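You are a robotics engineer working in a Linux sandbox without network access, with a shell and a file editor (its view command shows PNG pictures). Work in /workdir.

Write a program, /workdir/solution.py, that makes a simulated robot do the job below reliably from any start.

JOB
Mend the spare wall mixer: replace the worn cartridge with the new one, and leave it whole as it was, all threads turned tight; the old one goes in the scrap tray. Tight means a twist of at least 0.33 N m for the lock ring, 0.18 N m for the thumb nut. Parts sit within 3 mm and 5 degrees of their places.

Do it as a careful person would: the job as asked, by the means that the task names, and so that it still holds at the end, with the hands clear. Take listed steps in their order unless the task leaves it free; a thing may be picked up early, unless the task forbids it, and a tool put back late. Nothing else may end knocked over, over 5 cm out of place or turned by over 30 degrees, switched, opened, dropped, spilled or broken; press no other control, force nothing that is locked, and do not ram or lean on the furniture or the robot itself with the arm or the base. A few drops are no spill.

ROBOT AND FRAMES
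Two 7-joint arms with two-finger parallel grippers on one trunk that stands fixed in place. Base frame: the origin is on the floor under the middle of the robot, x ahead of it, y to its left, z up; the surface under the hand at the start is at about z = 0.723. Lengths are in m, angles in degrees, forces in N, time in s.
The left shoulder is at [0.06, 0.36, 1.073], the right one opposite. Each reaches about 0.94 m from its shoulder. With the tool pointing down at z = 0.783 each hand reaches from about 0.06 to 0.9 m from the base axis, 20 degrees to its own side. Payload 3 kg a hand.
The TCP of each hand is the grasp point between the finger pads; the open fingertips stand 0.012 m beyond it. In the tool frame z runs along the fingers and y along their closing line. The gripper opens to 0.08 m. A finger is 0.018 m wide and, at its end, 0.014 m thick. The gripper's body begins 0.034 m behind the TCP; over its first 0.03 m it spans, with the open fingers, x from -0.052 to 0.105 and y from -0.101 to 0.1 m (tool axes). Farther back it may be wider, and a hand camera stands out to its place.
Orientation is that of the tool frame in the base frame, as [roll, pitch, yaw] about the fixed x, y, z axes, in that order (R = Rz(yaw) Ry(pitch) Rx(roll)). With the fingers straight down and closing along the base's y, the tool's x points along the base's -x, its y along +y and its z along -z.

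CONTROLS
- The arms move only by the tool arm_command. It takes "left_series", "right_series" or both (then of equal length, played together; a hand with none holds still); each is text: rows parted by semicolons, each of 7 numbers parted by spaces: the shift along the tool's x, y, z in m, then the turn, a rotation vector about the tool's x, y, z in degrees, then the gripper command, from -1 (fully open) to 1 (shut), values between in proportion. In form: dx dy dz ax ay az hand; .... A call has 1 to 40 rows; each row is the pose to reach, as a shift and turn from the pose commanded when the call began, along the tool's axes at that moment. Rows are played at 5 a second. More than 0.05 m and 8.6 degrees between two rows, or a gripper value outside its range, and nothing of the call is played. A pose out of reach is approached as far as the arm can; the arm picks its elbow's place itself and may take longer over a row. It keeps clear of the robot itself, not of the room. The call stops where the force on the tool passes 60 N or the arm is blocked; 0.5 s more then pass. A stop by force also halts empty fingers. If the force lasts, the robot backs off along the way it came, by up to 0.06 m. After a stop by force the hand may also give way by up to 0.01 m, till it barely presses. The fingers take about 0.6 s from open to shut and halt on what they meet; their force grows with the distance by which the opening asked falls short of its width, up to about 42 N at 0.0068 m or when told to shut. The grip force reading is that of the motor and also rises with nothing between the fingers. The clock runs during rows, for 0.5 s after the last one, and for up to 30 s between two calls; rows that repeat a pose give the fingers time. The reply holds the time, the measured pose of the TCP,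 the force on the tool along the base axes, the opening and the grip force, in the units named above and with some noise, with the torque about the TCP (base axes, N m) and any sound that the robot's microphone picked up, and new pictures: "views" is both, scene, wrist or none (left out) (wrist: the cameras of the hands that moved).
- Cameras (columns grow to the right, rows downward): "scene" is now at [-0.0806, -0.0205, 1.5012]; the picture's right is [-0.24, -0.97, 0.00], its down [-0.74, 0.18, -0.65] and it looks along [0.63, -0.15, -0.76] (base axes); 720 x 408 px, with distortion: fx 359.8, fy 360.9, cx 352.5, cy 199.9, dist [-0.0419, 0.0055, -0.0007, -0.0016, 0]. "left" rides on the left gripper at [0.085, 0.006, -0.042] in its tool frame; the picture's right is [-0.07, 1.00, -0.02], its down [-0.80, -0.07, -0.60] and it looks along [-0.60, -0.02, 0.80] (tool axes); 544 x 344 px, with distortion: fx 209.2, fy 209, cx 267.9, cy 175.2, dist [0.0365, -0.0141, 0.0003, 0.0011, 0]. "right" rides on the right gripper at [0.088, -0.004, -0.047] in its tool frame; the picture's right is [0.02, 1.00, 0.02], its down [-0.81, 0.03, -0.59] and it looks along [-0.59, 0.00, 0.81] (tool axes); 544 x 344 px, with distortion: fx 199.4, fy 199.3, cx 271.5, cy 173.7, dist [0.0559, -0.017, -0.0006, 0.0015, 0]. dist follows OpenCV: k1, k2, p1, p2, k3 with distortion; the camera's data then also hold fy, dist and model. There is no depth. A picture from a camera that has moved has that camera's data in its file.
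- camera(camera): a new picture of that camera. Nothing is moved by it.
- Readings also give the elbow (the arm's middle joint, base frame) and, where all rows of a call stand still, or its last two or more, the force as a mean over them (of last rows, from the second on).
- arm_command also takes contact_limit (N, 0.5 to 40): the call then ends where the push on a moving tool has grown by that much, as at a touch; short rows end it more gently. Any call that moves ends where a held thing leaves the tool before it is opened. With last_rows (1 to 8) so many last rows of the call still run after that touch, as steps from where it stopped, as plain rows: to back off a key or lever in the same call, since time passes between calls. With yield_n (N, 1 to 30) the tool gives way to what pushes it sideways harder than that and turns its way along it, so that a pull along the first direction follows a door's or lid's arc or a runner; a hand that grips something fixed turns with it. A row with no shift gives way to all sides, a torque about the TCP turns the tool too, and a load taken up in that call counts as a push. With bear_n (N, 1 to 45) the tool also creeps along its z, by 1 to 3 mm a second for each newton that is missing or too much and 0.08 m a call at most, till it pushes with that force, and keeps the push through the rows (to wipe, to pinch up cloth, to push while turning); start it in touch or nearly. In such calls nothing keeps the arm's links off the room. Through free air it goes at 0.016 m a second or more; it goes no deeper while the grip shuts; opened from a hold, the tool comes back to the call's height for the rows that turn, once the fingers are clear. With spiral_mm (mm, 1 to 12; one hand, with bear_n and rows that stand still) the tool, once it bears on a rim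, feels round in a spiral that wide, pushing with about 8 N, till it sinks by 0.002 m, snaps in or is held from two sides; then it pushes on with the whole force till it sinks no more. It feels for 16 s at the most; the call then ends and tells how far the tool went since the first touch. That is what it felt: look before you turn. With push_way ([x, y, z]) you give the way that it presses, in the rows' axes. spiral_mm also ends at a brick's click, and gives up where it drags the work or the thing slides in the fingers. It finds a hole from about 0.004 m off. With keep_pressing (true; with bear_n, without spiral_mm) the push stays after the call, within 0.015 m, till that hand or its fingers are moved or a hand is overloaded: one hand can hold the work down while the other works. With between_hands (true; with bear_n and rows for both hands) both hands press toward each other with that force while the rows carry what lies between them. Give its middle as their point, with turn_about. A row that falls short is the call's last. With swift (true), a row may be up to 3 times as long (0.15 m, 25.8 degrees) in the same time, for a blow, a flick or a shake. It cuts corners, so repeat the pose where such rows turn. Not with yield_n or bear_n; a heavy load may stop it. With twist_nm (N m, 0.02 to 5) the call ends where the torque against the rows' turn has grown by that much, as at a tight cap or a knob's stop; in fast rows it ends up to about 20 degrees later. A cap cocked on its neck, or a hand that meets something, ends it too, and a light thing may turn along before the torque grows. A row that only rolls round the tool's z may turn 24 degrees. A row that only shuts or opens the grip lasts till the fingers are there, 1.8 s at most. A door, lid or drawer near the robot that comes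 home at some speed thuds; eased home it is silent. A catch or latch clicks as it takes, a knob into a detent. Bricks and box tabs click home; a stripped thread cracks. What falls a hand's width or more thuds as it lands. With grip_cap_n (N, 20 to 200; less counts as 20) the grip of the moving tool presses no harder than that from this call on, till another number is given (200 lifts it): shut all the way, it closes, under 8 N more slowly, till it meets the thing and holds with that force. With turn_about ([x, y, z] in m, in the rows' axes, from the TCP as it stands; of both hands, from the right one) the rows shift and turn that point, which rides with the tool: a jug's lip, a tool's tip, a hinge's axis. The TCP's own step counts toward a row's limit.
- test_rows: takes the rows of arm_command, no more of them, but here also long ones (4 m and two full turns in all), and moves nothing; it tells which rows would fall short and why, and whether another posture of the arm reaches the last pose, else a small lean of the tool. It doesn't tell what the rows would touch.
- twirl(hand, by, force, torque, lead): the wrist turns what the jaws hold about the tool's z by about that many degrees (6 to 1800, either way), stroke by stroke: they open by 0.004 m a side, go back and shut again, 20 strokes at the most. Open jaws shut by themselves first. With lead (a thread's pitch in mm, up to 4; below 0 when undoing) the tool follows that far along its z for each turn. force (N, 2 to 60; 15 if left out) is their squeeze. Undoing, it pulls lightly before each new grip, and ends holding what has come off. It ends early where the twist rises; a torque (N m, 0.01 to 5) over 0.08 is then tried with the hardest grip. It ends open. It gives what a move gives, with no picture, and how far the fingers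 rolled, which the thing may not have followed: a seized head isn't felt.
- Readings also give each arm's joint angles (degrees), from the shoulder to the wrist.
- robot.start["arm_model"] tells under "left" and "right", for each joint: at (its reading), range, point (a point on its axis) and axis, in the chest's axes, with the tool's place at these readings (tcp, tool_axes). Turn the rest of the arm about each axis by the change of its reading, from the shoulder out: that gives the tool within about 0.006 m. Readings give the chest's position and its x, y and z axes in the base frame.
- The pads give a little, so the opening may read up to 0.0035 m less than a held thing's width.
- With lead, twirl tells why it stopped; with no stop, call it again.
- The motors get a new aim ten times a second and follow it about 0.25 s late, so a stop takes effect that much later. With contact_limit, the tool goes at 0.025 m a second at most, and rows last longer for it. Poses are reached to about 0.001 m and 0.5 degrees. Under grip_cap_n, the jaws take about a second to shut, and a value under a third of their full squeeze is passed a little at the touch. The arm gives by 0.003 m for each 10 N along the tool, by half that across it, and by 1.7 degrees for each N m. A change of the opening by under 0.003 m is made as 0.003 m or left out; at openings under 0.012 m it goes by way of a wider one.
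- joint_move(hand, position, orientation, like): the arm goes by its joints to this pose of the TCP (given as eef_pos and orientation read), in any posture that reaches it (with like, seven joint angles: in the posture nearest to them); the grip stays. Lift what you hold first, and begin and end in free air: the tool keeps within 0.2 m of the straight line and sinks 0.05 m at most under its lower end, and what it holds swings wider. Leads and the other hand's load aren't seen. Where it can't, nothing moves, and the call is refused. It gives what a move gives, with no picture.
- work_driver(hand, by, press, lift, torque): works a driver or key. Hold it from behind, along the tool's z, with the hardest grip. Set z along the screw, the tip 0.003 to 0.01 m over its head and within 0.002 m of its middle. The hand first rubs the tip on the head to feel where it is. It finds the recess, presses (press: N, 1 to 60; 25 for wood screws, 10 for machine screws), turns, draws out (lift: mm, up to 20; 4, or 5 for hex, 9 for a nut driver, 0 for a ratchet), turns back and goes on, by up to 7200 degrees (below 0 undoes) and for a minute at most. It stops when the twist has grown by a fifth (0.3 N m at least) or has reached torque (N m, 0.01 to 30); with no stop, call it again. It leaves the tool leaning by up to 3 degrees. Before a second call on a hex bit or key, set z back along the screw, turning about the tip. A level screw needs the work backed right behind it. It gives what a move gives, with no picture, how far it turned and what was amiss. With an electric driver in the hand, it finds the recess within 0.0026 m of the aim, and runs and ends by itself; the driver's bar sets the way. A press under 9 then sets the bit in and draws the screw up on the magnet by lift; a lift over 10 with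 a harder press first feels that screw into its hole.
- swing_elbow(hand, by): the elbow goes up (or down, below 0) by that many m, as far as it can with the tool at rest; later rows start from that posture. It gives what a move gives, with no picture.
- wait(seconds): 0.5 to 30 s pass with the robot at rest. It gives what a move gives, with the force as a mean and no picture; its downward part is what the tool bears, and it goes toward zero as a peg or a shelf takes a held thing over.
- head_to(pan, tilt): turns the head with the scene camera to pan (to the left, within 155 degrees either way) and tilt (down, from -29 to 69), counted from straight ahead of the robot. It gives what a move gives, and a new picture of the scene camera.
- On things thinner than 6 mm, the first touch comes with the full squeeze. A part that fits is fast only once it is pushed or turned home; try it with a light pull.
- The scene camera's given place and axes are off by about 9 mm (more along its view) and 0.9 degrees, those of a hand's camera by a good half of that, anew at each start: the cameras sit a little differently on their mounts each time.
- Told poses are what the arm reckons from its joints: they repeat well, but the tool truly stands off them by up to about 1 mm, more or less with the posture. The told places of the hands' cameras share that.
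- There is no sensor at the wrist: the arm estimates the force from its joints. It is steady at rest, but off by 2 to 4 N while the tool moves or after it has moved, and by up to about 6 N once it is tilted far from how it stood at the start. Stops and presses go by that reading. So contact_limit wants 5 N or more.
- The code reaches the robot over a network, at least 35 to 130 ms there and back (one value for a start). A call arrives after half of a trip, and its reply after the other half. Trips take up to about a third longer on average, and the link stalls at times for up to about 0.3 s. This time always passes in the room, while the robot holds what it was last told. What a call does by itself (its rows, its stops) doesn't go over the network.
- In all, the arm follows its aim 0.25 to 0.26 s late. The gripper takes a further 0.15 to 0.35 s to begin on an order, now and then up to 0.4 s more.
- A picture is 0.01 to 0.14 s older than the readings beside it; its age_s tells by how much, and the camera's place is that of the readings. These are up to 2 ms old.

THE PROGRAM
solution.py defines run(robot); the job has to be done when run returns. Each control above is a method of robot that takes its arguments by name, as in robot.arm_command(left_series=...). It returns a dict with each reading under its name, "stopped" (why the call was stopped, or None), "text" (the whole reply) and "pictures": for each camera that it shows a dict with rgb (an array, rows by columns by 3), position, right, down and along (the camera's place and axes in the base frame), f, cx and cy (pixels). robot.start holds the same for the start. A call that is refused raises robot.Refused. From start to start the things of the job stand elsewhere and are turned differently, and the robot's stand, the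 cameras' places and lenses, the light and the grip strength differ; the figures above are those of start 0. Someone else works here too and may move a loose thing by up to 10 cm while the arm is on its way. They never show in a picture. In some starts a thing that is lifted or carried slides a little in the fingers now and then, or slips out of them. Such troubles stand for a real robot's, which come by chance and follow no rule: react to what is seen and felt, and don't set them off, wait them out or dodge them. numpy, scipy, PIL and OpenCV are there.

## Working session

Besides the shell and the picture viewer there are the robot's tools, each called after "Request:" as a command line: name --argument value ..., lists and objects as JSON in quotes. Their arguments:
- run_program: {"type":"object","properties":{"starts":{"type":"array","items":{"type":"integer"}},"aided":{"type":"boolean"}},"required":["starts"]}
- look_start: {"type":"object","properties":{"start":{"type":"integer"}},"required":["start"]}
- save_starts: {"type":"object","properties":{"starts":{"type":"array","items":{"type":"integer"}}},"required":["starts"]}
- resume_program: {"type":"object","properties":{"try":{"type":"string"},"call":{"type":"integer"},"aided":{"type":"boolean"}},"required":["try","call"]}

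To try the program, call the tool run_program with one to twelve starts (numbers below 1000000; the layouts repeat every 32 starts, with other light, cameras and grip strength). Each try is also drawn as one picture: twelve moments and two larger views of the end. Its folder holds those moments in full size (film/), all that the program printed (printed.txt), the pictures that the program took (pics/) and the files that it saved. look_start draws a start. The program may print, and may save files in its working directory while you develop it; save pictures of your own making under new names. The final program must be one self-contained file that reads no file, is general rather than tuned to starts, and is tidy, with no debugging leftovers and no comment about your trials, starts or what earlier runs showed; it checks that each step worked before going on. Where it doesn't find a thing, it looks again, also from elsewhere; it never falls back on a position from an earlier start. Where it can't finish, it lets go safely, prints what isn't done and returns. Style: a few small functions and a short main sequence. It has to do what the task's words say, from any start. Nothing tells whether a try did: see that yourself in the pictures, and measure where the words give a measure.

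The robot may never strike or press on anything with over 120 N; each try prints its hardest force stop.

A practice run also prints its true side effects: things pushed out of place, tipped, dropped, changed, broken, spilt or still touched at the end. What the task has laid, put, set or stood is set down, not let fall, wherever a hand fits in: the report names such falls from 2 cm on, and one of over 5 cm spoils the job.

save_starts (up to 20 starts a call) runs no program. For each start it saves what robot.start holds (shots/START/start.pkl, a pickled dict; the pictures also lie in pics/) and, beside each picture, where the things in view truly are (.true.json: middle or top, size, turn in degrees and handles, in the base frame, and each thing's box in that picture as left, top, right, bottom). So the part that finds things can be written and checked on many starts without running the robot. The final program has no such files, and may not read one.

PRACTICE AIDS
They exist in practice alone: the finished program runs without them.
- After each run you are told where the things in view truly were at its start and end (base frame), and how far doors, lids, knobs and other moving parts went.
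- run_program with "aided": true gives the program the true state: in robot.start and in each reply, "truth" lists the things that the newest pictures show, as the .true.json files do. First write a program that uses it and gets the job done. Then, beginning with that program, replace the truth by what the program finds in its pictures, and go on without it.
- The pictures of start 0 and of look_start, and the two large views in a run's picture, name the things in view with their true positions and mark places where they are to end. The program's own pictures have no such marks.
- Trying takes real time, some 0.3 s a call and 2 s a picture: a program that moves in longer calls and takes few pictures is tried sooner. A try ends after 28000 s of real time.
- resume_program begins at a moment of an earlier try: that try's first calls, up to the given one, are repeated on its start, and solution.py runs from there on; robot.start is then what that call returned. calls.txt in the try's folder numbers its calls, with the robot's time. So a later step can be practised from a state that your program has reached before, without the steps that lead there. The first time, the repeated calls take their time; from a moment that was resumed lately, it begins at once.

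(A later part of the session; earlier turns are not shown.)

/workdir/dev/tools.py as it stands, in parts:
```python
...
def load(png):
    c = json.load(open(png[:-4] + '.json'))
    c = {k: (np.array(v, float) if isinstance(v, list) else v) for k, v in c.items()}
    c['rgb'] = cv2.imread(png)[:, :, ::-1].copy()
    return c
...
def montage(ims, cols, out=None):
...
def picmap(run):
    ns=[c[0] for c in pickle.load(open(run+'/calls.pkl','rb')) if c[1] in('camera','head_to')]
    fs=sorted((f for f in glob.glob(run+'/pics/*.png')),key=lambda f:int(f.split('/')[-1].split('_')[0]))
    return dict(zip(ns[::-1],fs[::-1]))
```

```bash
cd /workdir; for s in 5 10 12; do echo == $s; W=200 dev/lg 026_start$s | grep -v FIT | grep -B5 -m1 "falls short"; done; python3 - <<'EOF'
import pickle,numpy as np
for s in (5,10):
    C=pickle.load(open(f'/workdir/runs/026_start{s}/calls.pkl','rb'))
    for c in C[-24:-1]:
        r=c[3]
        print(c[0],c[1],len(c[2].get('left_series','').split(';')),r.get('left_eef_pos'),r.get('left_orientation'),r.get('left_joint angles'),str(r.get('stopped'))[:80])
    print(C[-2][3]['text'][:900])
EOF
```

```text
== 5
 323 756.6 ** SLID lock ring [-0. 0.4 -0.4 5. 0. ] open 46.0
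 323 756.6 . {7} z 115.1 open 46.0 F [0.7, -0.6, 0.7] TOUCH
 325 759.2 . {6} z 113.9 open 56.0 F [0.4, -0.6, 0.4] TOUCH
 327 761.1 push 113.8 -3,0,7 | 113.8 0,-1,0
 330 772.1 . twirl {'force': 40, 'by': 240, 'lead': 1.5, 'torque': 0.5} z 114.5 open 70.3 F [1.3, -1.7, 0.9] 240.0 
 333 775.5 !! fit the left arm falls short
== 10
 275 637.3 fit_mixer -> True [644.12, 294.67, 719.53, 8.46] s 1.125 mount [5.6 0.7 0.5 2.4 -0.3 9.5] 
 279 647.8 . {7} z 121.8 open 47.7 F [-0.3, 0.8, 1.3] TOUCH
 281 650.4 . {6} z 117.2 open 57.6 F [-1.5, 2.2, 1.5] TOUCH
 283 652.1 push 117.2 -1,2,7 | 117.3 -2,2,2
 287 663.4 . twirl {'force': 40, 'by': 240, 'lead': 1.5, 'torque': 0.5} z 119.2 open 71.4 F [-1.9, -0.7, 1.6] 240.0 
 290 667.9 !! fit the left arm falls short
== 12
 332 743.9 fit_mixer -> True [669.09, 348.59, 709.46, 13.52] s 1.091 mount [-5.5 0. -7. -7.7 -8.8 -3.5] 
 336 754.2 . {7} z 116.2 open 44.8 F [1.0, 1.1, 0.5] TOUCH
 338 757.2 . {6} z 112.5 open 55.0 F [1.1, 0.6, 1.7] TOUCH
 340 759.0 push 112.6 1,1,7 | 112.5 1,1,2
 344 770.2 . twirl {'force': 40, 'by': 240, 'lead': 1.5, 'torque': 0.5} z 113.4 open 67.8 F [0.2, 1.0, 1.2] 240.0 
 347 774.8 !! fit the left arm falls short
429 arm_command 4 [0.5326, 0.2994, 0.9236] [179.9, 1.1, -86.6] [-75.0, 98.6, 100.6, 133.8, -89.4, 104.6, -208.5] None
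430 arm_command 10 [0.5319, 0.2982, 0.8744] [179.8, 1.2, -86.6] [-76.6, 99.1, 93.7, 134.8, -94.3, 100.1, -209.0] None
431 arm_command 4 [0.5319, 0.2982, 0.8745] [179.8, 1.2, -86.6] [-76.6, 99.1, 93.7, 134.8, -94.3, 100.1, -209.0] None
432 camera 1 None None None None
433 arm_command 22 [0.5309, 0.2979, 0.8741] [179.8, 1.2, -86.6] [-77.1, 88.4, 91.0, 135.0, -88.6, 90.7, -208.7] None
434 arm_command 1 [0.5309, 0.2978, 0.8738] [179.9, 1.1, -86.6] [-77.1, 88.4, 90.9, 135.0, -88.6, 90.6, -208.7] None
435 arm_command 1 [0.531, 0.2981, 0.8721] [179.9, 1.2, -86.6] [-77.1, 87.3, 90.4, 135.0, -88.3, 89.5, -208.7] None
436 arm_command 1 [0.5309, 0.298, 0.8722] [179.9, 1.2, -86.6] [-77.1, 87.4, 90.5, 135.0, -88.3, 89.5, -208.7] None
437 arm_command 5 [0.5311, 0.2981, 0.9422] [179.8, 1.1, -86.6] [-76.3, 88.3, 100.3, 133.6, -82.0, 97.3, -208.8] None
438 arm_command 1 [0.5313, 0.298, 0.942] [-179.8, 1.2, -86.6] [-76.4, 88.2, 100.3, 133.8, -82.3, 97.1, -208.7] None
439 arm_command 1 [0.5312, 0.298, 0.9421] [-179.8, 1.2, -86.6] [-76.4, 88.2, 100.3, 133.8, -82.3, 97.1, -208.7] None
440 arm_command 5 [0.5255, 0.3004, 0.9244] [-179.8, 1.2, -87.1] [-76.1, 98.7, 100.7, 135.4, -89.3, 104.6, -208.6] None
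441 arm_command 7 [0.5253, 0.3, 0.8937] [-179.8, 1.2, -87.1] [-77.3, 99.0, 96.3, 136.1, -92.5, 101.7, -209.1] None
442 arm_command 4 [0.5243, 0.2985, 0.8928] [-179.8, 1.2, -87.1] [-77.2, 98.9, 96.1, 136.2, -92.6, 101.6, -208.8] None
443 camera 1 None None None None
444 arm_command 22 [0.5235, 0.2985, 0.8928] [-179.8, 1.2, -87.1] [-77.3, 98.9, 96.1, 136.4, -92.6, 101.6, -208.8] None
445 arm_command 1 [0.5236, 0.2985, 0.8929] [-179.8, 1.2, -87.1] [-77.3, 98.9, 96.1, 136.4, -92.5, 101.6, -208.8] None
446 arm_command 2 [0.5237, 0.2985, 0.8901] [-179.8, 1.4, -87.0] [-77.6, 94.8, 94.8, 136.3, -90.7, 98.0, -208.6] None
447 arm_command 1 [0.5237, 0.2982, 0.8904] [-179.8, 1.4, -87.1] [-77.6, 94.9, 94.8, 136.4, -90.7, 98.0, -208.6] None
448 arm_command 5 [0.5234, 0.2978, 0.9606] [-179.8, 1.3, -87.1] [-76.8, 88.1, 102.9, 134.4, -80.4, 98.9, -208.6] None
449 arm_command 1 [0.5235, 0.2977, 0.9605] [-179.8, 1.4, -87.1] [-76.8, 88.1, 102.9, 134.4, -80.4, 98.9, -208.6] None
450 arm_command 1 [0.5235, 0.2977, 0.9605] [-179.8, 1.4, -87.1] [-76.8, 88.1, 102.9, 134.4, -80.4, 98.9, -208.6] None
451 arm_command 13 [0.5212, 0.3003, 0.9624] [-179.8, 1.3, -88.1] [-74.5, 98.8, 106.2, 134.6, -85.7, 108.7, -208.7] None
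time: 916.1
left_eef_pos: [0.5212, 0.3003, 0.9624]
left_orientation: [-179.8, 1.3, -88.1]
left_wrist_force: [1.4, 0.1, -1.3]
left_ft_torque: [0.07, 0.12, -0.1]
left_opening: 0.08
left_grasp_force: 0.2
left_joint angles: [-74.5, 98.8, 106.2, 134.6, -85.7, 108.7, -208.7]
left_elbow: [0.221, 0.643, 1.048]
left hand out of reach, approached as far as the arm can: row 1 (row 1: joint 2, 7 at its end (1 is at the shoulder); short by 0.019 m and 6.0 degrees)
right_eef_pos: [0.3599, -0.5199, 1.0804]
right_orientation: [180.0, -0.1, -180.0]
right_wrist_force: [0.6, -1.5, 0.1]
right_ft_torque: [0.22, -0.01, -0.05]
right_opening: 0.08
right_grasp_force: 0.1
right_joint angles: [-4.4, -41.2, -21.2, 152.5, -14.9, 67.4, -14.9]
right_elbow: [-0.092, -0.3781, 1.3621]
left joints allow a turn about the tool's z of: [0.0, -330.0]
chest position: [0.0002, 0.0001, 1.0729]
chest axes: [[1.0, 0.0, -0.0002], [
382 arm_command 1 [0.5067, 0.3072, 0.8955] [-179.9, 1.4, -87.1] [-80.9, 95.0, 95.5, 139.5, -89.7, 98.5, -208.7] None
383 arm_command 5 [0.5064, 0.3075, 0.9657] [-179.9, 1.3, -87.0] [-79.8, 89.1, 104.3, 137.3, -79.5, 100.1, -208.7] None
384 arm_command 1 [0.5066, 0.3073, 0.9658] [-179.9, 1.3, -87.1] [-79.7, 89.1, 104.3, 137.3, -79.5, 100.1, -208.7] None
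385 arm_command 1 [0.5066, 0.3073, 0.9658] [-179.9, 1.3, -87.1] [-79.7, 89.1, 104.3, 137.3, -79.5, 100.1, -208.7] None
386 arm_command 6 [0.501, 0.3094, 0.9351] [-179.9, 1.4, -87.5] [-79.8, 98.7, 102.2, 139.5, -87.2, 105.7, -208.6] None
387 camera 1 None None None None
388 arm_command 22 [0.4999, 0.3082, 0.9341] [-179.9, 1.4, -88.1] [-79.8, 98.7, 102.1, 139.6, -87.2, 105.6, -208.9] None
389 arm_command 1 [0.5, 0.3082, 0.9342] [-179.9, 1.4, -88.0] [-79.8, 98.7, 102.1, 139.6, -87.2, 105.6, -208.9] None
390 arm_command 2 [0.5001, 0.3083, 0.9325] [-179.9, 1.4, -88.1] [-79.9, 98.7, 101.8, 139.7, -87.4, 105.5, -208.9] None
391 arm_command 1 [0.5001, 0.3083, 0.9326] [-179.9, 1.4, -88.1] [-79.9, 98.7, 101.9, 139.7, -87.4, 105.5, -208.9] None
392 arm_command 5 [0.4999, 0.3079, 1.003] [-179.9, 1.3, -88.1] [-78.2, 91.2, 110.2, 136.2, -76.7, 105.8, -208.7] None
393 arm_command 1 [0.5006, 0.3079, 1.0031] [-179.9, 1.4, -88.0] [-78.2, 91.1, 110.1, 136.1, -76.7, 105.8, -208.7] None
394 arm_command 1 [0.5006, 0.3079, 1.0031] [-179.9, 1.4, -88.0] [-78.2, 91.1, 110.1, 136.1, -76.7, 105.8, -208.7] None
395 arm_command 7 [0.4947, 0.3106, 0.9599] [-179.9, 1.4, -88.5] [-79.4, 98.7, 106.0, 139.5, -84.3, 108.2, -208.9] None
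396 camera 1 None None None None
397 arm_command 22 [0.4938, 0.3095, 0.9602] [-179.9, 1.4, -88.6] [-79.3, 98.6, 106.0, 139.6, -84.2, 108.1, -208.7] None
398 arm_command 1 [0.4938, 0.3096, 0.9602] [-179.9, 1.4, -88.5] [-79.3, 98.7, 106.0, 139.6, -84.2, 108.1, -208.7] None
399 arm_command 2 [0.4937, 0.3093, 0.9579] [-179.9, 1.4, -88.5] [-79.4, 98.7, 105.7, 139.7, -84.4, 107.9, -208.7] None
400 arm_command 1 [0.4937, 0.3093, 0.958] [-179.9, 1.4, -88.5] [-79.4, 98.7, 105.7, 139.7, -84.4, 107.9, -208.7] None
401 arm_command 5 [0.4943, 0.3094, 1.028] [-180.0, 1.3, -88.6] [-77.2, 91.9, 114.0, 135.3, -74.5, 109.2, -208.5] None
402 arm_command 1 [0.4942, 0.3089, 1.0282] [-180.0, 1.6, -88.5] [-77.1, 91.7, 114.0, 135.2, -74.5, 109.2, -208.4] None
403 arm_command 1 [0.4942, 0.3089, 1.0282] [-180.0, 1.6, -88.5] [-77.1, 91.7, 114.0, 135.2, -74.5, 109.2, -208.4] None
404 arm_command 13 [0.4911, 0.3126, 1.0291] [-179.9, 1.5, -90.0] [-74.5, 98.7, 116.4, 135.4, -77.8, 115.9, -208.7] None
time: 791.3
left_eef_pos: [0.4911, 0.3126, 1.0291]
left_orientation: [-179.9, 1.5, -90.0]
left_wrist_force: [0.1, -0.1, 2.2]
left_ft_torque: [0.05, -0.03, 0.15]
left_opening: 0.08
left_grasp_force: 0.1
left_joint angles: [-74.5, 98.7, 116.4, 135.4, -77.8, 115.9, -208.7]
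left_elbow: [0.2161, 0.647, 1.0611]
left hand out of reach, approached as far as the arm can: row 1 (row 1: joint 2, 7 at its end (1 is at the shoulder); short by 0.015 m and 6.0 degrees)
right_eef_pos: [0.3598, -0.5194, 1.0804]
right_orientation: [180.0, 0.0, -179.9]
right_wrist_force: [-1.2, 1.5, -0.1]
right_ft_torque: [-0.2, -0.14, -0.18]
right_opening: 0.08
right_grasp_force: 0.1
right_joint angles: [9.5, -45.9, -32.9, 151.8, -24.4, 70.8, -6.4]
right_elbow: [-0.1088, -0.4339, 1.3431]
left joints allow a turn about the tool's z of: [0.0, -360.0]
chest position: [0.0002, 0.0002, 1.0729]
chest axes: [[1.0, 0.0, -0.0001],
```

```bash
cd /workdir && python3 - <<'EOF'
import pickle,numpy as np,glob
for s,a,b in ((5,327,336),(10,284,292)):
    C=pickle.load(open(f'/workdir/runs/026_start{s}/calls.pkl','rb'))
    for c in C[a:b]:
        r=c[3]
        print(c[0],c[1],len(c[2].get('left_series','').split(';')),r.get('left_eef_pos'),r.get('left_orientation'),r.get('left_joint angles'),str(r.get('stopped'))[:80])
print(C[286][3].keys()); print(C[286][3]['text'])
S=pickle.load(open('/workdir/shots/0/start.pkl','rb'))
for h in ('left','right'): print([j['range'] for j in S['arm_model'][h]['joints']] if 'joints' in S['arm_model'][h] else S['arm_model'][h])
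EOF
```

```text
328 arm_command 1 [0.6569, 0.2752, 0.8311] [179.9, -0.1, -176.6] [-2.6, 30.2, 10.7, 115.4, -9.4, 35.4, 17.7] None
329 arm_command 1 [0.6568, 0.2754, 0.8311] [-179.6, 0.0, -176.6] [-3.0, 30.2, 11.0, 115.5, -8.9, 35.0, 17.2] None
330 twirl 1 [0.6564, 0.2753, 0.8298] [179.7, -0.1, -56.5] [-37.7, 43.0, 47.7, 112.6, -44.9, 45.2, -200.2] None
331 arm_command 17 [0.6563, 0.2763, 0.8307] [-180.0, -0.1, -79.3] [-58.5, 85.9, 83.4, 109.5, -88.3, 82.3, -208.7] None
332 arm_command 13 [0.6563, 0.2759, 0.8309] [-180.0, -0.2, -79.2] [-58.5, 85.9, 83.3, 109.5, -88.3, 82.2, -208.5] None
333 arm_command 13 [0.6563, 0.276, 0.8309] [-180.0, -0.2, -79.2] [-58.5, 85.9, 83.3, 109.5, -88.3, 82.2, -208.5] None
334 arm_command 1 [0.6563, 0.2759, 0.8309] [-180.0, -0.2, -79.2] [-58.5, 85.9, 83.3, 109.5, -88.3, 82.2, -208.5] None
335 arm_command 2 [0.6563, 0.2758, 0.8289] [-180.0, -0.2, -79.2] [-58.5, 85.9, 83.2, 109.5, -88.4, 82.1, -208.5] None
336 arm_command 1 [0.6563, 0.2758, 0.8289] [-180.0, -0.2, -79.2] [-58.5, 85.9, 83.2, 109.5, -88.4, 82.1, -208.5] None
285 arm_command 1 [0.6438, 0.2946, 0.8378] [-179.5, -0.2, -171.4] [2.3, 27.0, 4.0, 119.1, -2.3, 34.0, 16.4] None
286 arm_command 1 [0.6447, 0.2946, 0.8389] [179.9, -0.2, -171.4] [2.7, 27.0, 3.6, 118.8, -2.9, 34.5, 17.0] None
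287 twirl 1 [0.6427, 0.2957, 0.8387] [180.0, 0.1, -51.6] [-37.7, 37.1, 44.7, 117.1, -39.6, 41.9, -199.4] None
288 arm_command 16 [0.6432, 0.2942, 0.8387] [-180.0, 0.3, -78.9] [-61.8, 81.6, 82.3, 112.8, -85.3, 80.0, -208.8] None
289 arm_command 13 [0.6429, 0.2958, 0.8387] [-180.0, 0.3, -78.9] [-62.6, 86.6, 85.0, 112.9, -89.0, 84.4, -208.8] None
290 arm_command 13 [0.6429, 0.2959, 0.8389] [-180.0, 0.3, -78.9] [-62.6, 86.7, 85.0, 112.9, -89.0, 84.4, -208.8] None
291 arm_command 1 [0.6429, 0.2959, 0.8389] [-180.0, 0.3, -78.9] [-62.6, 86.7, 85.0, 112.9, -89.0, 84.4, -208.8] None
292 arm_command 2 [0.6429, 0.2958, 0.8373] [-180.0, 0.3, -78.9] [-62.5, 85.4, 84.1, 112.9, -88.1, 83.0, -208.8] None
dict_keys(['stopped', 'text', 'time', 'left_eef_pos', 'left_orientation', 'left_wrist_force', 'left_mean force', 'left_ft_torque', 'left_opening', 'left_grasp_force', 'left_joint angles', 'left_elbow', 'right_eef_pos', 'right_orientation', 'right_wrist_force', 'right_mean force', 'right_ft_torque', 'right_opening', 'right_grasp_force', 'right_joint angles', 'right_elbow', 'chest position', 'chest axes', 'head pan, tilt', 'fingers rolled', 'strokes', 'truth'])
time: 663.4
left_eef_pos: [0.6427, 0.2957, 0.8387]
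left_orientation: [180.0, 0.1, -51.6]
left_wrist_force: [-1.9, -0.7, 1.6]
left_mean force: [-1.8, -0.41, 1.67]
left_ft_torque: [0.15, -0.37, 0.12]
left_opening: 0.0714
left_grasp_force: 0.0
left_joint angles: [-37.7, 37.1, 44.7, 117.1, -39.6, 41.9, -199.4]
left_elbow: [0.283, 0.4591, 1.289]
right_eef_pos: [0.3597, -0.5195, 1.0804]
right_orientation: [180.0, 0.0, -179.9]
right_wrist_force: [-0.9, 0.3, 0.5]
right_mean force: [-0.82, 0.17, 0.33]
right_ft_torque: [-0.19, -0.17, -0.14]
right_opening: 0.08
right_grasp_force: 0.0
right_joint angles: [9.5, -45.9, -33.0, 151.8, -24.5, 70.8, -6.3]
right_elbow: [-0.1088, -0.4339, 1.3419]
chest position: [0.0001, 0.0001, 1.0729]
chest axes: [[1.0, 0.0, 0.0], [0.0, 1.0, 0.0], [0.0, 0.0, 1.0]]
head pan, tilt: [10.7, 44.6]
fingers rolled: 240.0
strokes: 2
{'at': [14.11, -2.15, 5.22, 125.91, 0.21, 56.23, 19.24], 'range': [[-164.0, 164.0], [-99.0, 99.0], [-164.0, 164.0], [6.0, 174.0], [-164.0, 164.0], [-33.0, 179.0], [-209.0, 119.0]], 'point': [[0.06, 0.36, 0.0], [0.06, 0.36, 0.0], [0.0485, 0.3629, 0.3158], [0.1263, 0.3356, 0.3189], [0.471, 0.2152, 0.174], [0.471, 0.2152, 0.174], [0.5541, 0.1863, 0.067]], 'axis': [[0.0, 0.0, -1.0], [0.2439, 0.9698, 0.0], [0.0363, -0.0091, -0.9993], [0.3311, 0.9436, 0.0034], [-0.785, 0.2734, 0.5559], [0.3292, 0.9443, 0.0004], [-0.0001, -0.0004, 1.0]], 'slides': [False, False, False, False, False, False, False], 'tcp': [0.5541, 0.1863, -0.033], 'tool_axes': [[-1.0, -0.0003, -0.0001], [-0.0003, 1.0, 0.0004], [0.0001, 0.0004, -1.0]]}
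{'at': [10.96, -1.27, 7.3, 123.73, 0.15, 57.47, 18.15], 'range': [[-164.0, 164.0], [-99.0, 99.0], [-164.0, 164.0], [6.0, 174.0], [-164.0, 164.0], [-33.0, 179.0], [-209.0, 119.0]], 'point': [[0.06, -0.36, 0.0], [0.06, -0.36, 0.0], [0.0532, -0.3613, 0.3159], [0.1315, -0.3355, 0.3177], [0.4813, -0.2205, 0.1811], [0.4813, -0.2205, 0.1811], [0.565, -0.193, 0.0742]], 'axis': [[0.0, 0.0, 1.0], [-0.1902, 0.9817, 0.0], [-0.0217, -0.0042, 0.9998], [-0.3133, 0.9496, -0.0028], [0.8016, 0.2629, -0.537], [-0.312, 0.9501, -0.0006], [0.0011, -0.0003, -1.0]], 'slides': [False, False, False, False, False, False, False], 'tcp': [0.5651, -0.1931, -0.0258], 'tool_axes': [[-1.0, -0.0004, -0.0011], [-0.0004, 1.0, -0.0003], [0.0011, -0.0003, -1.0]]}
```

```bash
cd /workdir && W=190 dev/lg 026_start4 | grep -n "scrap worn" | head -3;  W=190 dev/lg 026_start4 175 300 | head -80
```

```text
68: 176 467.8 scrap worn cartridge
106: 270 634.2 scrap worn cartridge
148: 410 945.2 scrap worn cartridge
 176 467.8 scrap worn cartridge
 179 472.8 spot_tray -> [674. -176.7 723.6 -90. ] true [[0.678, -0.175, 0.738], 2.0] 
 186 484.6 FIT worn cartridge x3 0.45 at [-0.2 0.2 67.9 -0.3 0.1 0.2] tilt 0 TRUE@186 [-2. 1.5 66.4] yaw 0 tilt 0 
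 186 484.6 FIT worn cartridge x3 0.17 at [1.1 1.1 78.9 -1.3 -1.2 0.9] tilt 2 TRUE@186 [-2. 1.5 66.4] yaw 0 tilt 0 
 186 484.6 FIT worn cartridge x3 0.12 at [12.3 5.1 17.6 11.4 0. 0. ] tilt 0 TRUE@186 [-2. 1.5 66.4] yaw 0 tilt 0 
 186 484.6 measure -> MEASURED worn cartridge [-0.2 0.2 67.9 -0.3 0.1 0.2] tilt 0 TRUE@186 [-2. 1.5 66.4] yaw 0 tilt 0 
 186 484.6 choose_grip -> left [0. 0. 129.6 -0.3 -20. 0. ] w 8.8 
 190 494.3 . {10} z 129.1 open 28.4 F [-0.8, -1.0, -1.9] 
 194 498.4 grasp -> opening 8.6 
 195 500.4 . {40} z 156.7 open 8.6 F [-1.0, -0.4, -3.9] 
 195 500.4 set_down [54.4 -196.9 4. -3.6 0. 0. ]
 198 511.5 . {6} z 67.9 open 8.6 F [0.0, -0.1, -1.6] TOUCH
 200 513.6 . {6} z 65.8 open 18.7 F [-0.6, -0.6, -1.3] 
 206 520.4 spot_tray -> [673.5 -176.7 723.6 -90. ] true [[0.678, -0.176, 0.738], 2.0] 
 231 554.7 fit_mixer -> True [660.13, 27.5, 724.0, -11.36] s 1.095 mount [2.8 -1. 0.4 -4. -1. -5. ] 
 238 567.0 FIT worn cartridge x3 0.21 at [55.5 -196.2 4. 11.4 0. 0. ] tilt 0 TRUE@238 [53.3 -196.5 4.4] yaw -4 tilt 0 
 238 567.0 measure -> False 
 248 595.6 FIT worn cartridge x3 0.51 at [-84.9 -160.4 2.2 5.3 -0.3 0.5] tilt 1 TRUE@248 [53.3 -196.5 4.4] yaw -4 tilt 0 
 248 595.6 measure -> MEASURED worn cartridge [-84.9 -160.4 2.2 5.3 -0.3 0.5] tilt 1 TRUE@248 [53.3 -196.5 4.4] yaw -4 tilt 0 
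 248 595.6 choose_grip -> left [-85. -160.6 63.9 5.3 -20. -0. ] w 8.8 
 252 600.2 FIT worn cartridge x1 0.57 at [-85.5 -160.9 2.2 5.3 0. 0. ] tilt 0 TRUE@252 [53.3 -196.5 4.4] yaw -4 tilt 0 
 254 605.3 . {10} z 63.4 open 29.2 F [-0.1, -1.0, -2.1] 
 258 608.7 grasp -> opening 8.6 
 258 608.7 set_down [54. -197.1 4. -3.6 0. 0. ]
 259 613.7 ** MOVED new cartridge since 258 [0.545, -0.114, 0.764] -6.0 -> [0.639, -0.16, 0.805] -12.0 1 hand [544.6 -113.3 787.6]
 260 615.2 ** MOVED new cartridge since 259 [0.639, -0.16, 0.805] -12.0 -> [0.673, -0.18, 0.792] -16.0 0 hand [639. -159.6 828.1]
 260 615.2 ** SLID worn cartridge [-7.8 5.2 16.3 3.2 1. ] open 8.6
 261 616.5 . {6} z 91.8 open 8.6 F [0.1, 0.5, -0.1] TOUCH
 261 616.5 !! set_down the worn cartridge does not get to its place
 261 616.5 !! scrap the worn cartridge does not get to its place
 261 616.5 set_down [-160. -80. 0. -0. 0. 0.]
 262 621.8 ** MOVED new cartridge since 261 [0.674, -0.179, 0.792] -16.0 -> [0.553, -0.077, 0.816] -13.0 1 hand [674.3 -178.2 815.4]
 262 621.8 ** SLID worn cartridge [126. -75.4 -69.9 -3.7 0. ] open 8.6
 263 624.6 ** MOVED new cartridge since 262 [0.553, -0.077, 0.816] -13.0 -> [0.487, -0.02, 0.776] -12.0 0 hand [553.6 -76.4 839.9]
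 263 624.6 ** SLID worn cartridge [84.1 -45.4 11. -1.1 0. ] open 8.6
 264 626.9 ** SLID worn cartridge [2.7 0.8 10.4 -0.1 0. ] open 8.6
 264 626.9 . {6} z 63.5 open 8.6 F [-1.3, -0.2, -1.8] TOUCH
 266 628.8 . {6} z 61.1 open 18.7 F [-0.8, 0.2, -3.2] 
 270 634.2 scrap worn cartridge
 272 635.9 spot_tray -> [674.8 -177.3 723.6 -87.7] true [[0.678, -0.176, 0.738], 2.0] 
 279 647.5 measure -> False 
 289 675.6 FIT worn cartridge x3 0.23 at [82.2 -205.7 4. 11.4 0. 0. ] tilt 0 TRUE@289 [80.6 -205.2 4.4] yaw -5 tilt 0 
 289 675.6 FIT worn cartridge x3 0.32 at [82.4 -205.7 6.3 -4.2 -0.3 0.5] tilt 1 TRUE@289 [80.6 -205.2 4.4] yaw -5 tilt 0 
 289 675.6 measure -> False (4s)
 292 690.6 . {12} z 69.3 open 79.9 F [0.0, 0.6, -3.0] 
 299 700.7 FIT worn cartridge x3 0.07 at [-355.6 -23.7 22. -96.4 81. 180. ] tilt 99 TRUE@299 [80.6 -205.2 4.4] yaw -5 tilt 0 
 299 700.7 measure -> False 
 File "solution.py", line 1247, in run
 try: _run(spy)
 ~~~~^^^^^
 File "solution.py", line 1139, in run
 persist(mend, bench, tries=2)
 ~~~~~~~^^^^^^^^^^^^^^^^^^^^^^
 File "solution.py", line 1090, in persist
 return step(bench, *things)
 File "solution.py", line 1111, in mend
 persist(scrap, bench, worn)
 ~~~~~~~^^^^^^^^^^^^^^^^^^^^
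 File "solution.py", line 1090, in persist
 return step(bench, *things)
 File "solution.py", line 1214, in g
 try: r = f(*a, **k)
 ~^^^^^^^^^
 File "solution.py", line 999, in scrap
 locate(bench, part)
 ~~~~~~^^^^^^^^^^^^^
 File "solution.py", line 1214, in g
 try: r = f(*a, **k)
 ~^^^^^^^^^
 File "solution.py", line 776, in locate
 if any(measure(bench, part, guess, True) for guess, _ in sorted(guesses, key=lambda guess: -guess[1])[:3]):
 ~~~^^^^^^^^^^^^^^^^^^^^^^^^^^^^^^^^^^^^^^^^^^^^^^^^^^^^^^^^^^^^^^^^^^^^^^^^^^^^^^^^^^^^^^^^^^^^^^^^^^^^
 File "solution.py", line 776, in <genexpr>
 if any(measure(bench, part, guess, True) for guess, _ in sorted(guesses, key=lambda guess: -guess[1])[:3]):
 ~~~~~~~^^^^^^^^^^^^^^^^^^^^^^^^^^
 File "solution.py", line 1214, in g
 try: r = f(*a, **k)
 ~^^^^^^^^^
 File "solution.py", line 750, in measure
 views = bench.look_around(centre)
```

```bash
cd /workdir && for s in 6 21; do echo == $s; W=170 dev/lg 026_start$s | grep -B14 -A16 -m1 "cover sleeve is not on" | grep -v "^ [A-Za-z~^]"; done; cat dev/pic.py
```

```text
== 6
 415 928.2 fit cover sleeve
 418 938.5 . {12} z 74.9 open 79.9 F [-0.7, 1.5, 1.2] 
 425 948.7 FIT cover sleeve x3 0.45 at [0.1 240.2 0. -5.4 0. 0. ] tilt 0 TRUE@425 [1.3 240.1 -0.1] yaw -0 tilt 0 
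 425 948.7 measure -> MEASURED cover sleeve [0.1 240.2 0. -5.4 0. 0. ] tilt 0 TRUE@425 [1.3 240.1 -0.1] yaw -0 tilt 0 
 425 948.7 choose_grip -> left [0.1 240.2 37. 0. 0. 0. ] w 54.5 
 428 951.5 FIT cover sleeve x1 0.45 at [-0.1 240.4 0. 0. 0. 0. ] tilt 0 TRUE@428 [1.3 240.1 -0.1] yaw -0 tilt 0 
 430 955.0 . {10} z 37.1 open 74.7 F [-0.5, 0.1, 2.4] 
 434 959.1 grasp -> opening 54.0 
 434 959.1 insert cover sleeve
 437 967.1 fit_mixer -> True [650.34, 119.64, 724.29, 5.41] s 1.101 mount [0.3 0.6 5.6 6.6 2.2 1.4] 
 437 967.1 FIT cover sleeve x1 0.50 at [-0.3 0.2 162.2 -0. 0.1 0.1] tilt 0 TRUE@437 [1.6 -0.8 161.7] yaw -0 tilt 0 
 441 978.5 . {7} z 114.1 open 54.0 F [-0.3, 1.1, 2.1] TOUCH
 443 980.6 . {6} z 113.2 open 64.0 F [-0.5, 2.3, 3.5] 
 454 998.1 measure -> False 
 454 998.1 !! fit the cover sleeve is not on the mixer
 456 1000.3 . {6} z 151.0 open 79.9 F [0.0, 1.5, 1.0] 
 460 1005.9 fit cover sleeve
 467 1018.1 measure -> False 
 471 1032.0 . {12} z 134.8 open 79.9 F [0.0, 1.1, 2.1] 
 477 1041.9 . {12} z 139.7 open 79.9 F [-0.2, 0.2, 1.9] 
 482 1049.7 . {12} z 128.9 open 79.9 F [-0.5, 0.5, 3.9] 
 484 1050.6 FIT cover sleeve x3 0.18 at [97.4 7. 13.7 88.8 65.1 0. ] tilt 65 TRUE@484 [0.6 -0.7 77.7] yaw 1 tilt 0 
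 484 1050.6 measure -> False 
 487 1057.9 . {12} z 128.6 open 79.9 F [-0.6, 0.5, 3.0] 
 493 1069.0 . {12} z 129.1 open 79.9 F [-0.9, 1.6, 2.2] 
 498 1073.7 FIT cover sleeve x3 0.11 at [-33.5 58.1 45. -3.6 90. 0. ] tilt 90 TRUE@498 [0.6 -0.7 77.7] yaw 1 tilt 0 
 498 1073.7 FIT cover sleeve x3 0.11 at [-7.3 72.7 45. 3.8 90. 0. ] tilt 90 TRUE@498 [0.6 -0.7 77.7] yaw 1 tilt 0 
 498 1073.7 FIT cover sleeve x3 0.14 at [-29. 54.8 36.1 9.3 80.8 -0. ] tilt 81 TRUE@498 [0.6 -0.7 77.7] yaw 1 tilt 0 
 498 1073.7 measure -> False 
 500 1080.5 . {12} z 129.0 open 79.9 F [-0.7, 0.6, 1.8] 
 506 1090.1 . {12} z 128.7 open 79.9 F [-0.2, 1.7, 2.4] 
== 21
 373 915.4 . {12} z 75.4 open 79.6 F [1.9, -0.1, 2.8] 
 380 925.6 FIT cover sleeve x3 0.48 at [-139.9 200.6 0. -6.5 0. 0. ] tilt 0 TRUE@380 [-139.6 200. -0.5] yaw 0 tilt 0 
 380 925.6 FIT cover sleeve x3 0.11 at [-140.1 183.5 0. -6.5 0. 0. ] tilt 0 TRUE@380 [-139.6 200. -0.5] yaw 0 tilt 0 
 380 925.6 measure -> MEASURED cover sleeve [-139.9 200.6 0. -6.5 0. 0. ] tilt 0 TRUE@380 [-139.6 200. -0.5] yaw 0 tilt 0 
 380 925.6 choose_grip -> left [-139.9 200.6 38.7 -0. 0. 0. ] w 55.8 
 383 929.0 FIT cover sleeve x1 0.80 at [-140.3 200.2 0. -0. 0. 0. ] tilt 0 TRUE@383 [-139.6 200. -0.5] yaw 0 tilt 0 
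 385 933.0 . {10} z 39.0 open 75.7 F [3.0, 0.3, 2.0] 
 389 937.3 grasp -> opening 55.6 
 389 937.3 insert cover sleeve
 392 945.6 fit_mixer -> True [708.26, 144.31, 714.38, 6.52] s 1.127 mount [-0.6 -1. 7.5 0.6 2.1 -2.4] 
 392 945.6 FIT cover sleeve x1 0.73 at [-1. -0.4 166. -0.1 0.1 0. ] tilt 0 TRUE@392 [-0.3 -0.3 165.6] yaw -1 tilt 0 
 396 957.4 . {7} z 118.2 open 55.6 F [2.0, -0.4, 1.3] TOUCH
 398 959.7 . {6} z 117.1 open 65.7 F [1.1, 0.4, 3.8] 
 409 977.4 measure -> False 
 409 977.4 !! fit the cover sleeve is not on the mixer
 411 980.1 . {6} z 152.2 open 80.0 F [0.4, -1.4, 0.3] 
 415 985.8 fit cover sleeve
 422 998.6 measure -> False 
 426 1014.8 . {12} z 137.0 open 80.0 F [0.0, -0.2, 2.1] 
 430 1020.2 . {12} z 132.9 open 80.0 F [0.0, -0.7, 1.2] 
 434 1023.4 FIT cover sleeve x3 0.17 at [226.5 -76.1 0. -6.5 0. 0. ] tilt 0 TRUE@434 [0.7 -0.4 78.6] yaw 0 tilt 0 
 434 1023.4 FIT cover sleeve x3 0.11 at [186.6 -76.2 0. -6.5 0. 0. ] tilt 0 TRUE@434 [0.7 -0.4 78.6] yaw 0 tilt 0 
 434 1023.4 FIT cover sleeve x3 0.25 at [204.7 -88.3 28. 76.1 90. 0. ] tilt 90 TRUE@434 [0.7 -0.4 78.6] yaw 0 tilt 0 
 434 1023.4 FIT cover sleeve x3 0.22 at [212.4 -89.4 28. 71.8 90. 0. ] tilt 90 TRUE@434 [0.7 -0.4 78.6] yaw 0 tilt 0 
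 434 1023.4 FIT cover sleeve x3 0.20 at [221.1 -76.6 36.2 173.5 0. 180. ] tilt 180 TRUE@434 [0.7 -0.4 78.6] yaw 0 tilt 0 
 434 1023.4 FIT cover sleeve x3 0.10 at [208.3 -74. 36.2 173.5 0. 180. ] tilt 180 TRUE@434 [0.7 -0.4 78.6] yaw 0 tilt 0 
 434 1023.4 FIT cover sleeve x3 0.34 at [208.3 -88.9 29.7 -98.5 81.3 -180. ] tilt 99 TRUE@434 [0.7 -0.4 78.6] yaw 0 tilt 0 
 434 1023.4 measure -> MEASURED cover sleeve [208.3 -88.9 29.7 -98.5 81.3 -180. ] tilt 99 TRUE@434 [0.7 -0.4 78.6] yaw 0 tilt 0 (4s)
 434 1023.4 tip_over cover sleeve
 434 1023.4 choose_grip -> None 
 434 1023.4 choose_grip -> None 
import sys
from tools import *
# usage: pic.py run n1,n2,.. [cols] [scale] [crop]
run=glob.glob(f'/workdir/runs/{sys.argv[1]}')[0]
fs=picmap(run)
sel=sys.argv[2]
ks=[k for k in sorted(fs) if int(sel.split(':')[0])<=k<=int(sel.split(':')[1])] if ':' in sel else [min(fs,key=lambda k:abs(k-int(x))) for x in sel.split(',')]
cols=int(sys.argv[3]) if len(sys.argv)>3 else 3
sc=float(sys.argv[4]) if len(sys.argv)>4 else 1
ims=[]
for k in ks:
    f=fs[k]; im=cv2.imread(f)[...,::-1]
    if 'scene' not in f: im=im[::-1,::-1]
    if len(sys.argv)>5:
        x0,y0,x1,y1=map(int,sys.argv[5:9]); im=im[y0:y1,x0:x1]
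    im=cv2.resize(im,None,fx=sc,fy=sc,interpolation=cv2.INTER_CUBIC if sc>=1 else cv2.INTER_AREA)
    im=(255*(im/255.)**0.75).astype(np.uint8)
    cv2.putText(im,f.split('/')[-1][:-4],(3,14),0,0.5,(255,255,0),1); ims.append(im)
montage(ims,cols,'/workdir/dev/m1.png')
```

```bash
cd /workdir/dev && cat > mp.py <<'EOF'
import sys
from tools import *
# mp.py scale cols run:a:b ...
ims=[]; sc=float(sys.argv[1])
for spec in sys.argv[3:]:
    r,a,b=spec.split(':'); fs=picmap(glob.glob(f'/workdir/runs/{r}')[0])
    for k in sorted(fs):
        if int(a)<=k<=int(b):
            im=cv2.imread(fs[k])[...,::-1]
            if 'scene' not in fs[k]: im=im[::-1,::-1]
            else: im=cv2.resize(im,(544,344),interpolation=cv2.INTER_AREA)
            im=cv2.resize(im,None,fx=sc,fy=sc,interpolation=cv2.INTER_CUBIC if sc>=1 else cv2.INTER_AREA)
            im=(255*(im/255.)**0.75).astype(np.uint8); cv2.putText(im,'%s %d'%(r,k),(3,14),0,0.5,(255,255,0),1); ims.append(im)
montage(ims,int(sys.argv[2]),'/workdir/dev/m1.png')
EOF
python3 mp.py 0.85 3 026_start4:232:238 026_start6:448:454 026_start21:403:409
```

```text
(no output)
```

View /workdir/dev/m1.png

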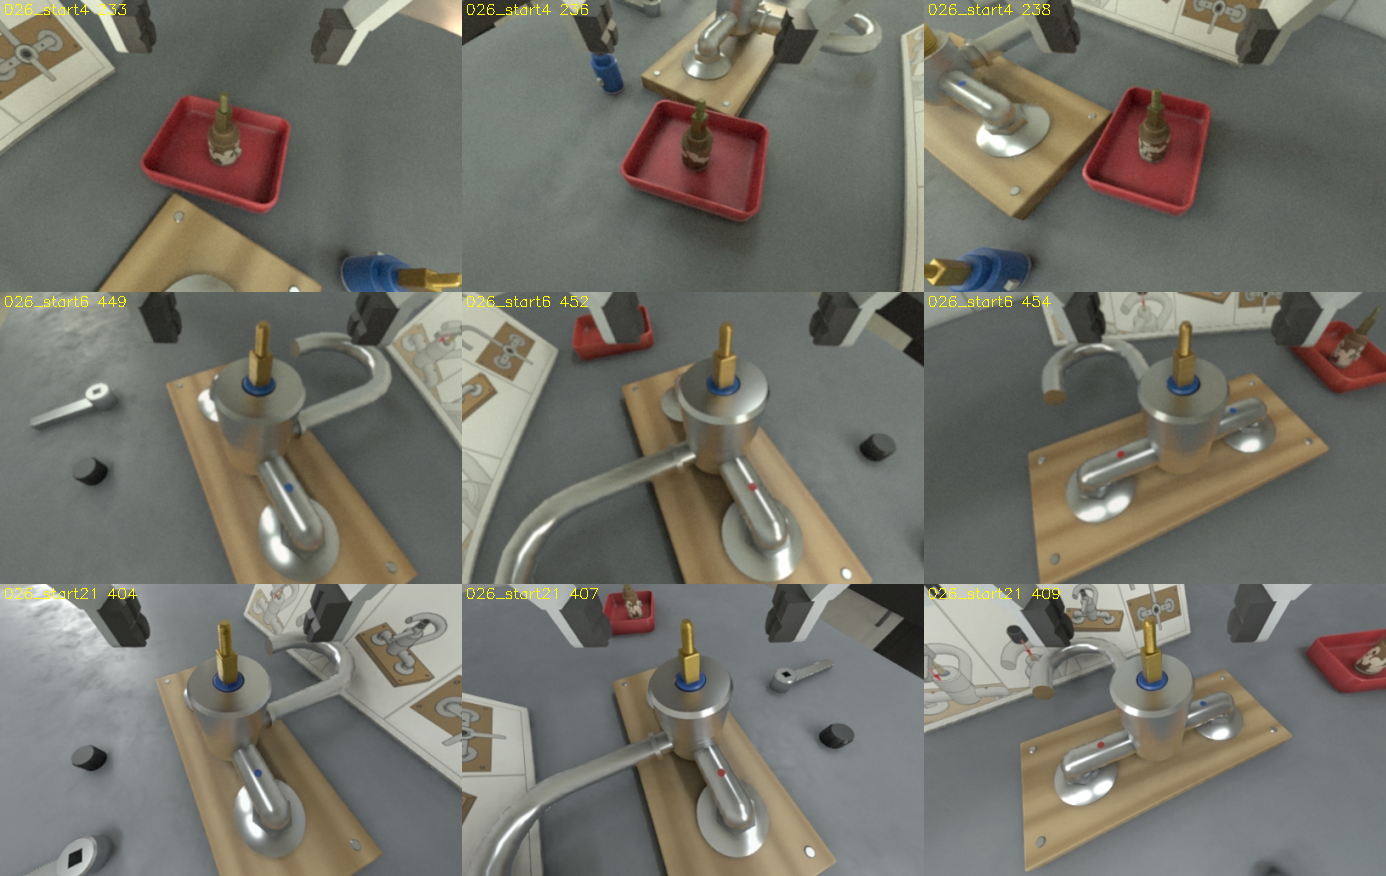

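```bash
cd /workdir && sed -i 's/ || \$1+0==0//' dev/lg && W=190 dev/lg 026_start9 | grep -v "FIT\|spot_tray" | grep -B9 -A42 -m1 "did not come away"; W=170 dev/lg 026_start21 | grep -v "FIT\|choose_grip -> None" | grep -B14 -A3 -m1 "something stopped"
```

```text
 187 461.1 !! set_down the part slipped out of the fingers
 187 461.1 !! scrap the part slipped out of the fingers
 189 463.5 . {6} z 144.0 open 12.6 F [1.8, 3.1, -2.6] 
 193 468.7 scrap worn cartridge
 202 483.3 measure -> MEASURED worn cartridge [0.4 0.7 63.9 -2.5 -0.7 3.8] tilt 4 TRUE@202 [-1.7 -1.8 61.5] yaw -2 tilt 3 
 202 483.3 choose_grip -> left [0. 0. 121.7 -2.5 -20. -0. ] w 8.1 
 206 491.0 . {10} z 121.0 open 28.6 F [-0.6, 2.4, -2.2] 
 210 494.5 grasp -> opening 7.7 
 211 496.6 . {40} z 122.8 open 7.7 F [1.6, 2.8, -3.2] TOUCH
 211 496.6 !! scrap the worn cartridge did not come away
 213 499.1 . {6} z 121.5 open 17.7 F [-0.5, 3.4, 0.3] 
 217 504.5 scrap worn cartridge
 226 519.0 measure -> MEASURED worn cartridge [0.7 0.3 64.8 -2. -3.2 -0.1] tilt 3 TRUE@226 [-2.8 0.2 62.5] yaw -2 tilt 3 
 226 519.0 choose_grip -> left [0. 0. 122.5 -2. -20. 0. ] w 8.1 
 230 526.7 . {10} z 122.2 open 28.6 F [-1.2, 3.0, -0.6] 
 234 530.1 grasp -> opening 7.7 
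 235 532.2 . {40} z 123.8 open 7.7 F [-0.2, 1.9, -5.1] TOUCH
 235 532.2 !! scrap the worn cartridge did not come away
 237 534.3 . {6} z 122.1 open 17.7 F [-2.0, 2.0, -1.5] 
 241 539.5 scrap worn cartridge
 250 554.0 measure -> MEASURED worn cartridge [0.4 -0.2 65.1 -3.7 -3.5 0.1] tilt 3 TRUE@250 [-2.8 0.2 62.5] yaw -2 tilt 4 
 250 554.0 choose_grip -> left [0. 0. 122.9 -3.7 -20. -0. ] w 8.1 
 254 561.5 . {10} z 122.4 open 28.6 F [0.4, 2.4, -0.8] 
 258 564.9 grasp -> opening 7.7 
 259 567.0 . {40} z 122.8 open 7.7 F [-2.0, 1.4, -4.3] TOUCH
 259 567.0 !! scrap the worn cartridge did not come away
 261 569.5 . {6} z 121.6 open 17.7 F [-1.7, 1.7, -1.0] 
 265 574.7 scrap worn cartridge
 274 589.7 measure -> MEASURED worn cartridge [0.5 0.2 65.2 -4.1 -3.7 0.7] tilt 4 TRUE@274 [-2.8 0.2 62.5] yaw -2 tilt 4 
 274 589.7 choose_grip -> left [0. 0. 123. -4.1 -20. 0. ] w 8.1 
 278 597.6 . {10} z 122.9 open 27.5 F [1.7, 1.9, -0.8] 
 282 601.0 grasp -> opening 7.7 
 283 603.1 . {40} z 123.6 open 7.7 F [0.4, 2.0, -4.1] TOUCH
 283 603.1 !! scrap the worn cartridge did not come away
 285 605.6 . {6} z 122.2 open 17.7 F [0.0, 2.5, -1.4] 
 289 610.8 scrap worn cartridge
 298 625.4 measure -> MEASURED worn cartridge [0.5 0. 65.1 -1.3 -4. 0.2] tilt 4 TRUE@298 [-3.8 0.1 62.5] yaw -3 tilt 4 
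 298 625.4 choose_grip -> left [0. 0. 122.9 -1.3 -20. 0. ] w 8.1 
 302 633.1 . {10} z 123.4 open 28.2 F [-1.7, 3.7, -1.1] 
 306 636.5 grasp -> opening 7.7 
 307 638.2 . {40} z 123.8 open 7.7 F [10.6, -2.3, -36.8] 
 307 638.2 set_down [-10.9 -333.9 4. -10.1 0. 0. ]
 308 643.2 ** SLID worn cartridge [-0.9 -0.3 -7.4 1.1 1. ] open 7.3
 310 651.4 . {6} z 71.5 open 7.3 F [0.1, 2.2, 1.3] TOUCH
 312 653.5 . {6} z 69.6 open 17.3 F [0.1, 3.5, 0.9] 
 343 695.0 fit_mixer -> True [724.85, 174.33, 720.07, -1.86] s 1.005 mount [1.7 2. 6.7 -13.5 -0.9 -0.7] 
 350 707.4 measure -> MEASURED worn cartridge [-7.7 -336.1 4. 1.9 0. 0. ] tilt 0 TRUE@350 [-8.9 -335.2 3.5] yaw -10 tilt 0 
 350 707.4 fit new cartridge
 358 725.4 measure -> MEASURED new cartridge [-169.2 -37.6 0. 90.1 0. 0. ] tilt 0 TRUE@358 [-169.6 -39.2 0.5] yaw 92 tilt 0 
 358 725.4 choose_grip -> None 
 358 725.4 park new cartridge
 358 725.4 choose_grip -> left [-169.2 -37.6 55.8 0.1 0. 0. ] w 8.1 
 827 1799.9 measure -> False (3s)
 830 1808.8 . {12} z 90.6 open 80.0 F [0.9, 0.8, -0.3] 
 836 1818.6 . {12} z 90.0 open 80.0 F [1.0, -0.1, 0.3] 
 841 1825.5 . {12} z 89.8 open 80.0 F [1.8, 0.4, -0.6] 
 843 1826.3 measure -> False (4s)
 851 1846.6 . {12} z 73.5 open 80.0 F [1.4, 0.6, -0.2] 
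 853 1847.6 measure -> MEASURED lock ring [-47.7 -385.5 22.7 71.3 83.5 -0. ] tilt 83 TRUE@680 [-0.3 -0.3 81.6] yaw -137 tilt 0 (3s)
 853 1847.6 scrap worn cartridge
 857 1861.1 spot_tray -> None true [[0.739, -0.19, 0.728], -102.0] 
 859 1863.2 spot_tray -> [734.4 -188. 714.4 -12.1] true [[0.739, -0.19, 0.728], -102.0] 
 867 1881.3 measure -> MEASURED worn cartridge [-15.3 -334.1 4. -6.5 0. 0. ] tilt 0 TRUE@867 [-17.3 -334.5 3.6] yaw -4 tilt 0 
 867 1881.3 fit new cartridge
 875 1901.8 measure -> False 
 881 1914.1 . {} z 140.3 open 79.8 F [3.2, -1.8, 1.2] the force on the tool passed its limit at 70 N (the readings are from after the stop); 
 881 1914.1 !! measure something stopped the left arm
 881 1914.1 !! fit something stopped the left arm
 883 1916.0 . {6} z 139.5 open 80.0 F [0.7, -4.8, 3.7] 
 887 1921.6 fit new cartridge
```

```bash
cd /workdir && W=135 dev/ev 026_ '\*\* (MOVED|SLID|\[)|slipped' | grep -v "!! \(set_down\|park\|insert\|fit\|take_off\|scrap\)" | awk '/^==/{n=0} {n++; if(n<9) print}'
```

```text
== 026_start10
== 026_start12
== 026_start14
== 026_start16
 95 233.2 ** SLID mixer lever [0.7 -0.1 1.9 0. -3. ] open 25.4
== 026_start17
== 026_start2
 77 247.2 ** SLID thumb nut [0.8 -0.2 0.2 -3.5 0. ] open 21.6
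 104 306.2 ** SLID mixer lever [-0.3 0.1 2.1 -1. -3. ] open 25.5
 350 813.7 ** SLID lock ring [-0.6 -0. -1.8 -1. 0. ] open 42.4
== 026_start20
 132 316.3 ** SLID mixer lever [0.8 0.1 2.1 0.1 -3. ] open 26.6
 487 1088.6 ** MOVED thumb nut since 486 [0.601, 0.24, 0.723] 25.0 -> [0.522, 0.206, 0.723] 31.0 0 hand [604. 239.6 815.2]
== 026_start21
 521 1189.2 ** MOVED mixer lever since 520 [0.514, 0.082, 0.725] -84.0 -> [0.568, 0.049, 0.725] -82.0 0 hand [555.1 87. 824.1]
 905 1949.5 ** SLID new cartridge [-6.8 -0. -38.3 -0.1 0. ] open 0.0
 928 1984.3 ** SLID new cartridge [-0.3 -0.1 -6.9 -0.1 0. ] open 4.9
 929 1986.5 ** SLID new cartridge [5.8 1.2 -12.9 2.2 0. ] open 0.0
 952 2021.2 ** SLID new cartridge [-6.3 -0.4 -38.4 -1.6 0. ] open 0.0
== 026_start4
 259 613.7 ** MOVED new cartridge since 258 [0.545, -0.114, 0.764] -6.0 -> [0.639, -0.16, 0.805] -12.0 1 hand [544.6 -113.3 787.6]
 260 615.2 ** MOVED new cartridge since 259 [0.639, -0.16, 0.805] -12.0 -> [0.673, -0.18, 0.792] -16.0 0 hand [639. -159.6 828.1]
 260 615.2 ** SLID worn cartridge [-7.8 5.2 16.3 3.2 1. ] open 8.6
 262 621.8 ** MOVED new cartridge since 261 [0.674, -0.179, 0.792] -16.0 -> [0.553, -0.077, 0.816] -13.0 1 hand [674.3 -178.2 815.4]
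 262 621.8 ** SLID worn cartridge [126. -75.4 -69.9 -3.7 0. ] open 8.6
 263 624.6 ** MOVED new cartridge since 262 [0.553, -0.077, 0.816] -13.0 -> [0.487, -0.02, 0.776] -12.0 0 hand [553.6 -76.4 839.9]
 263 624.6 ** SLID worn cartridge [84.1 -45.4 11. -1.1 0. ] open 8.6
== 026_start5
 323 756.6 ** SLID lock ring [-0. 0.4 -0.4 5. 0. ] open 46.0
== 026_start6
 105 277.5 ** SLID mixer lever [2.3 -1.3 -14.6 1.1 -2. ] open 28.1
 281 665.6 ** SLID new cartridge [0.6 0.4 -2.4 -0.9 0. ] open 8.5
== 026_start9
 308 643.2 ** SLID worn cartridge [-0.9 -0.3 -7.4 1.1 1. ] open 7.3
```

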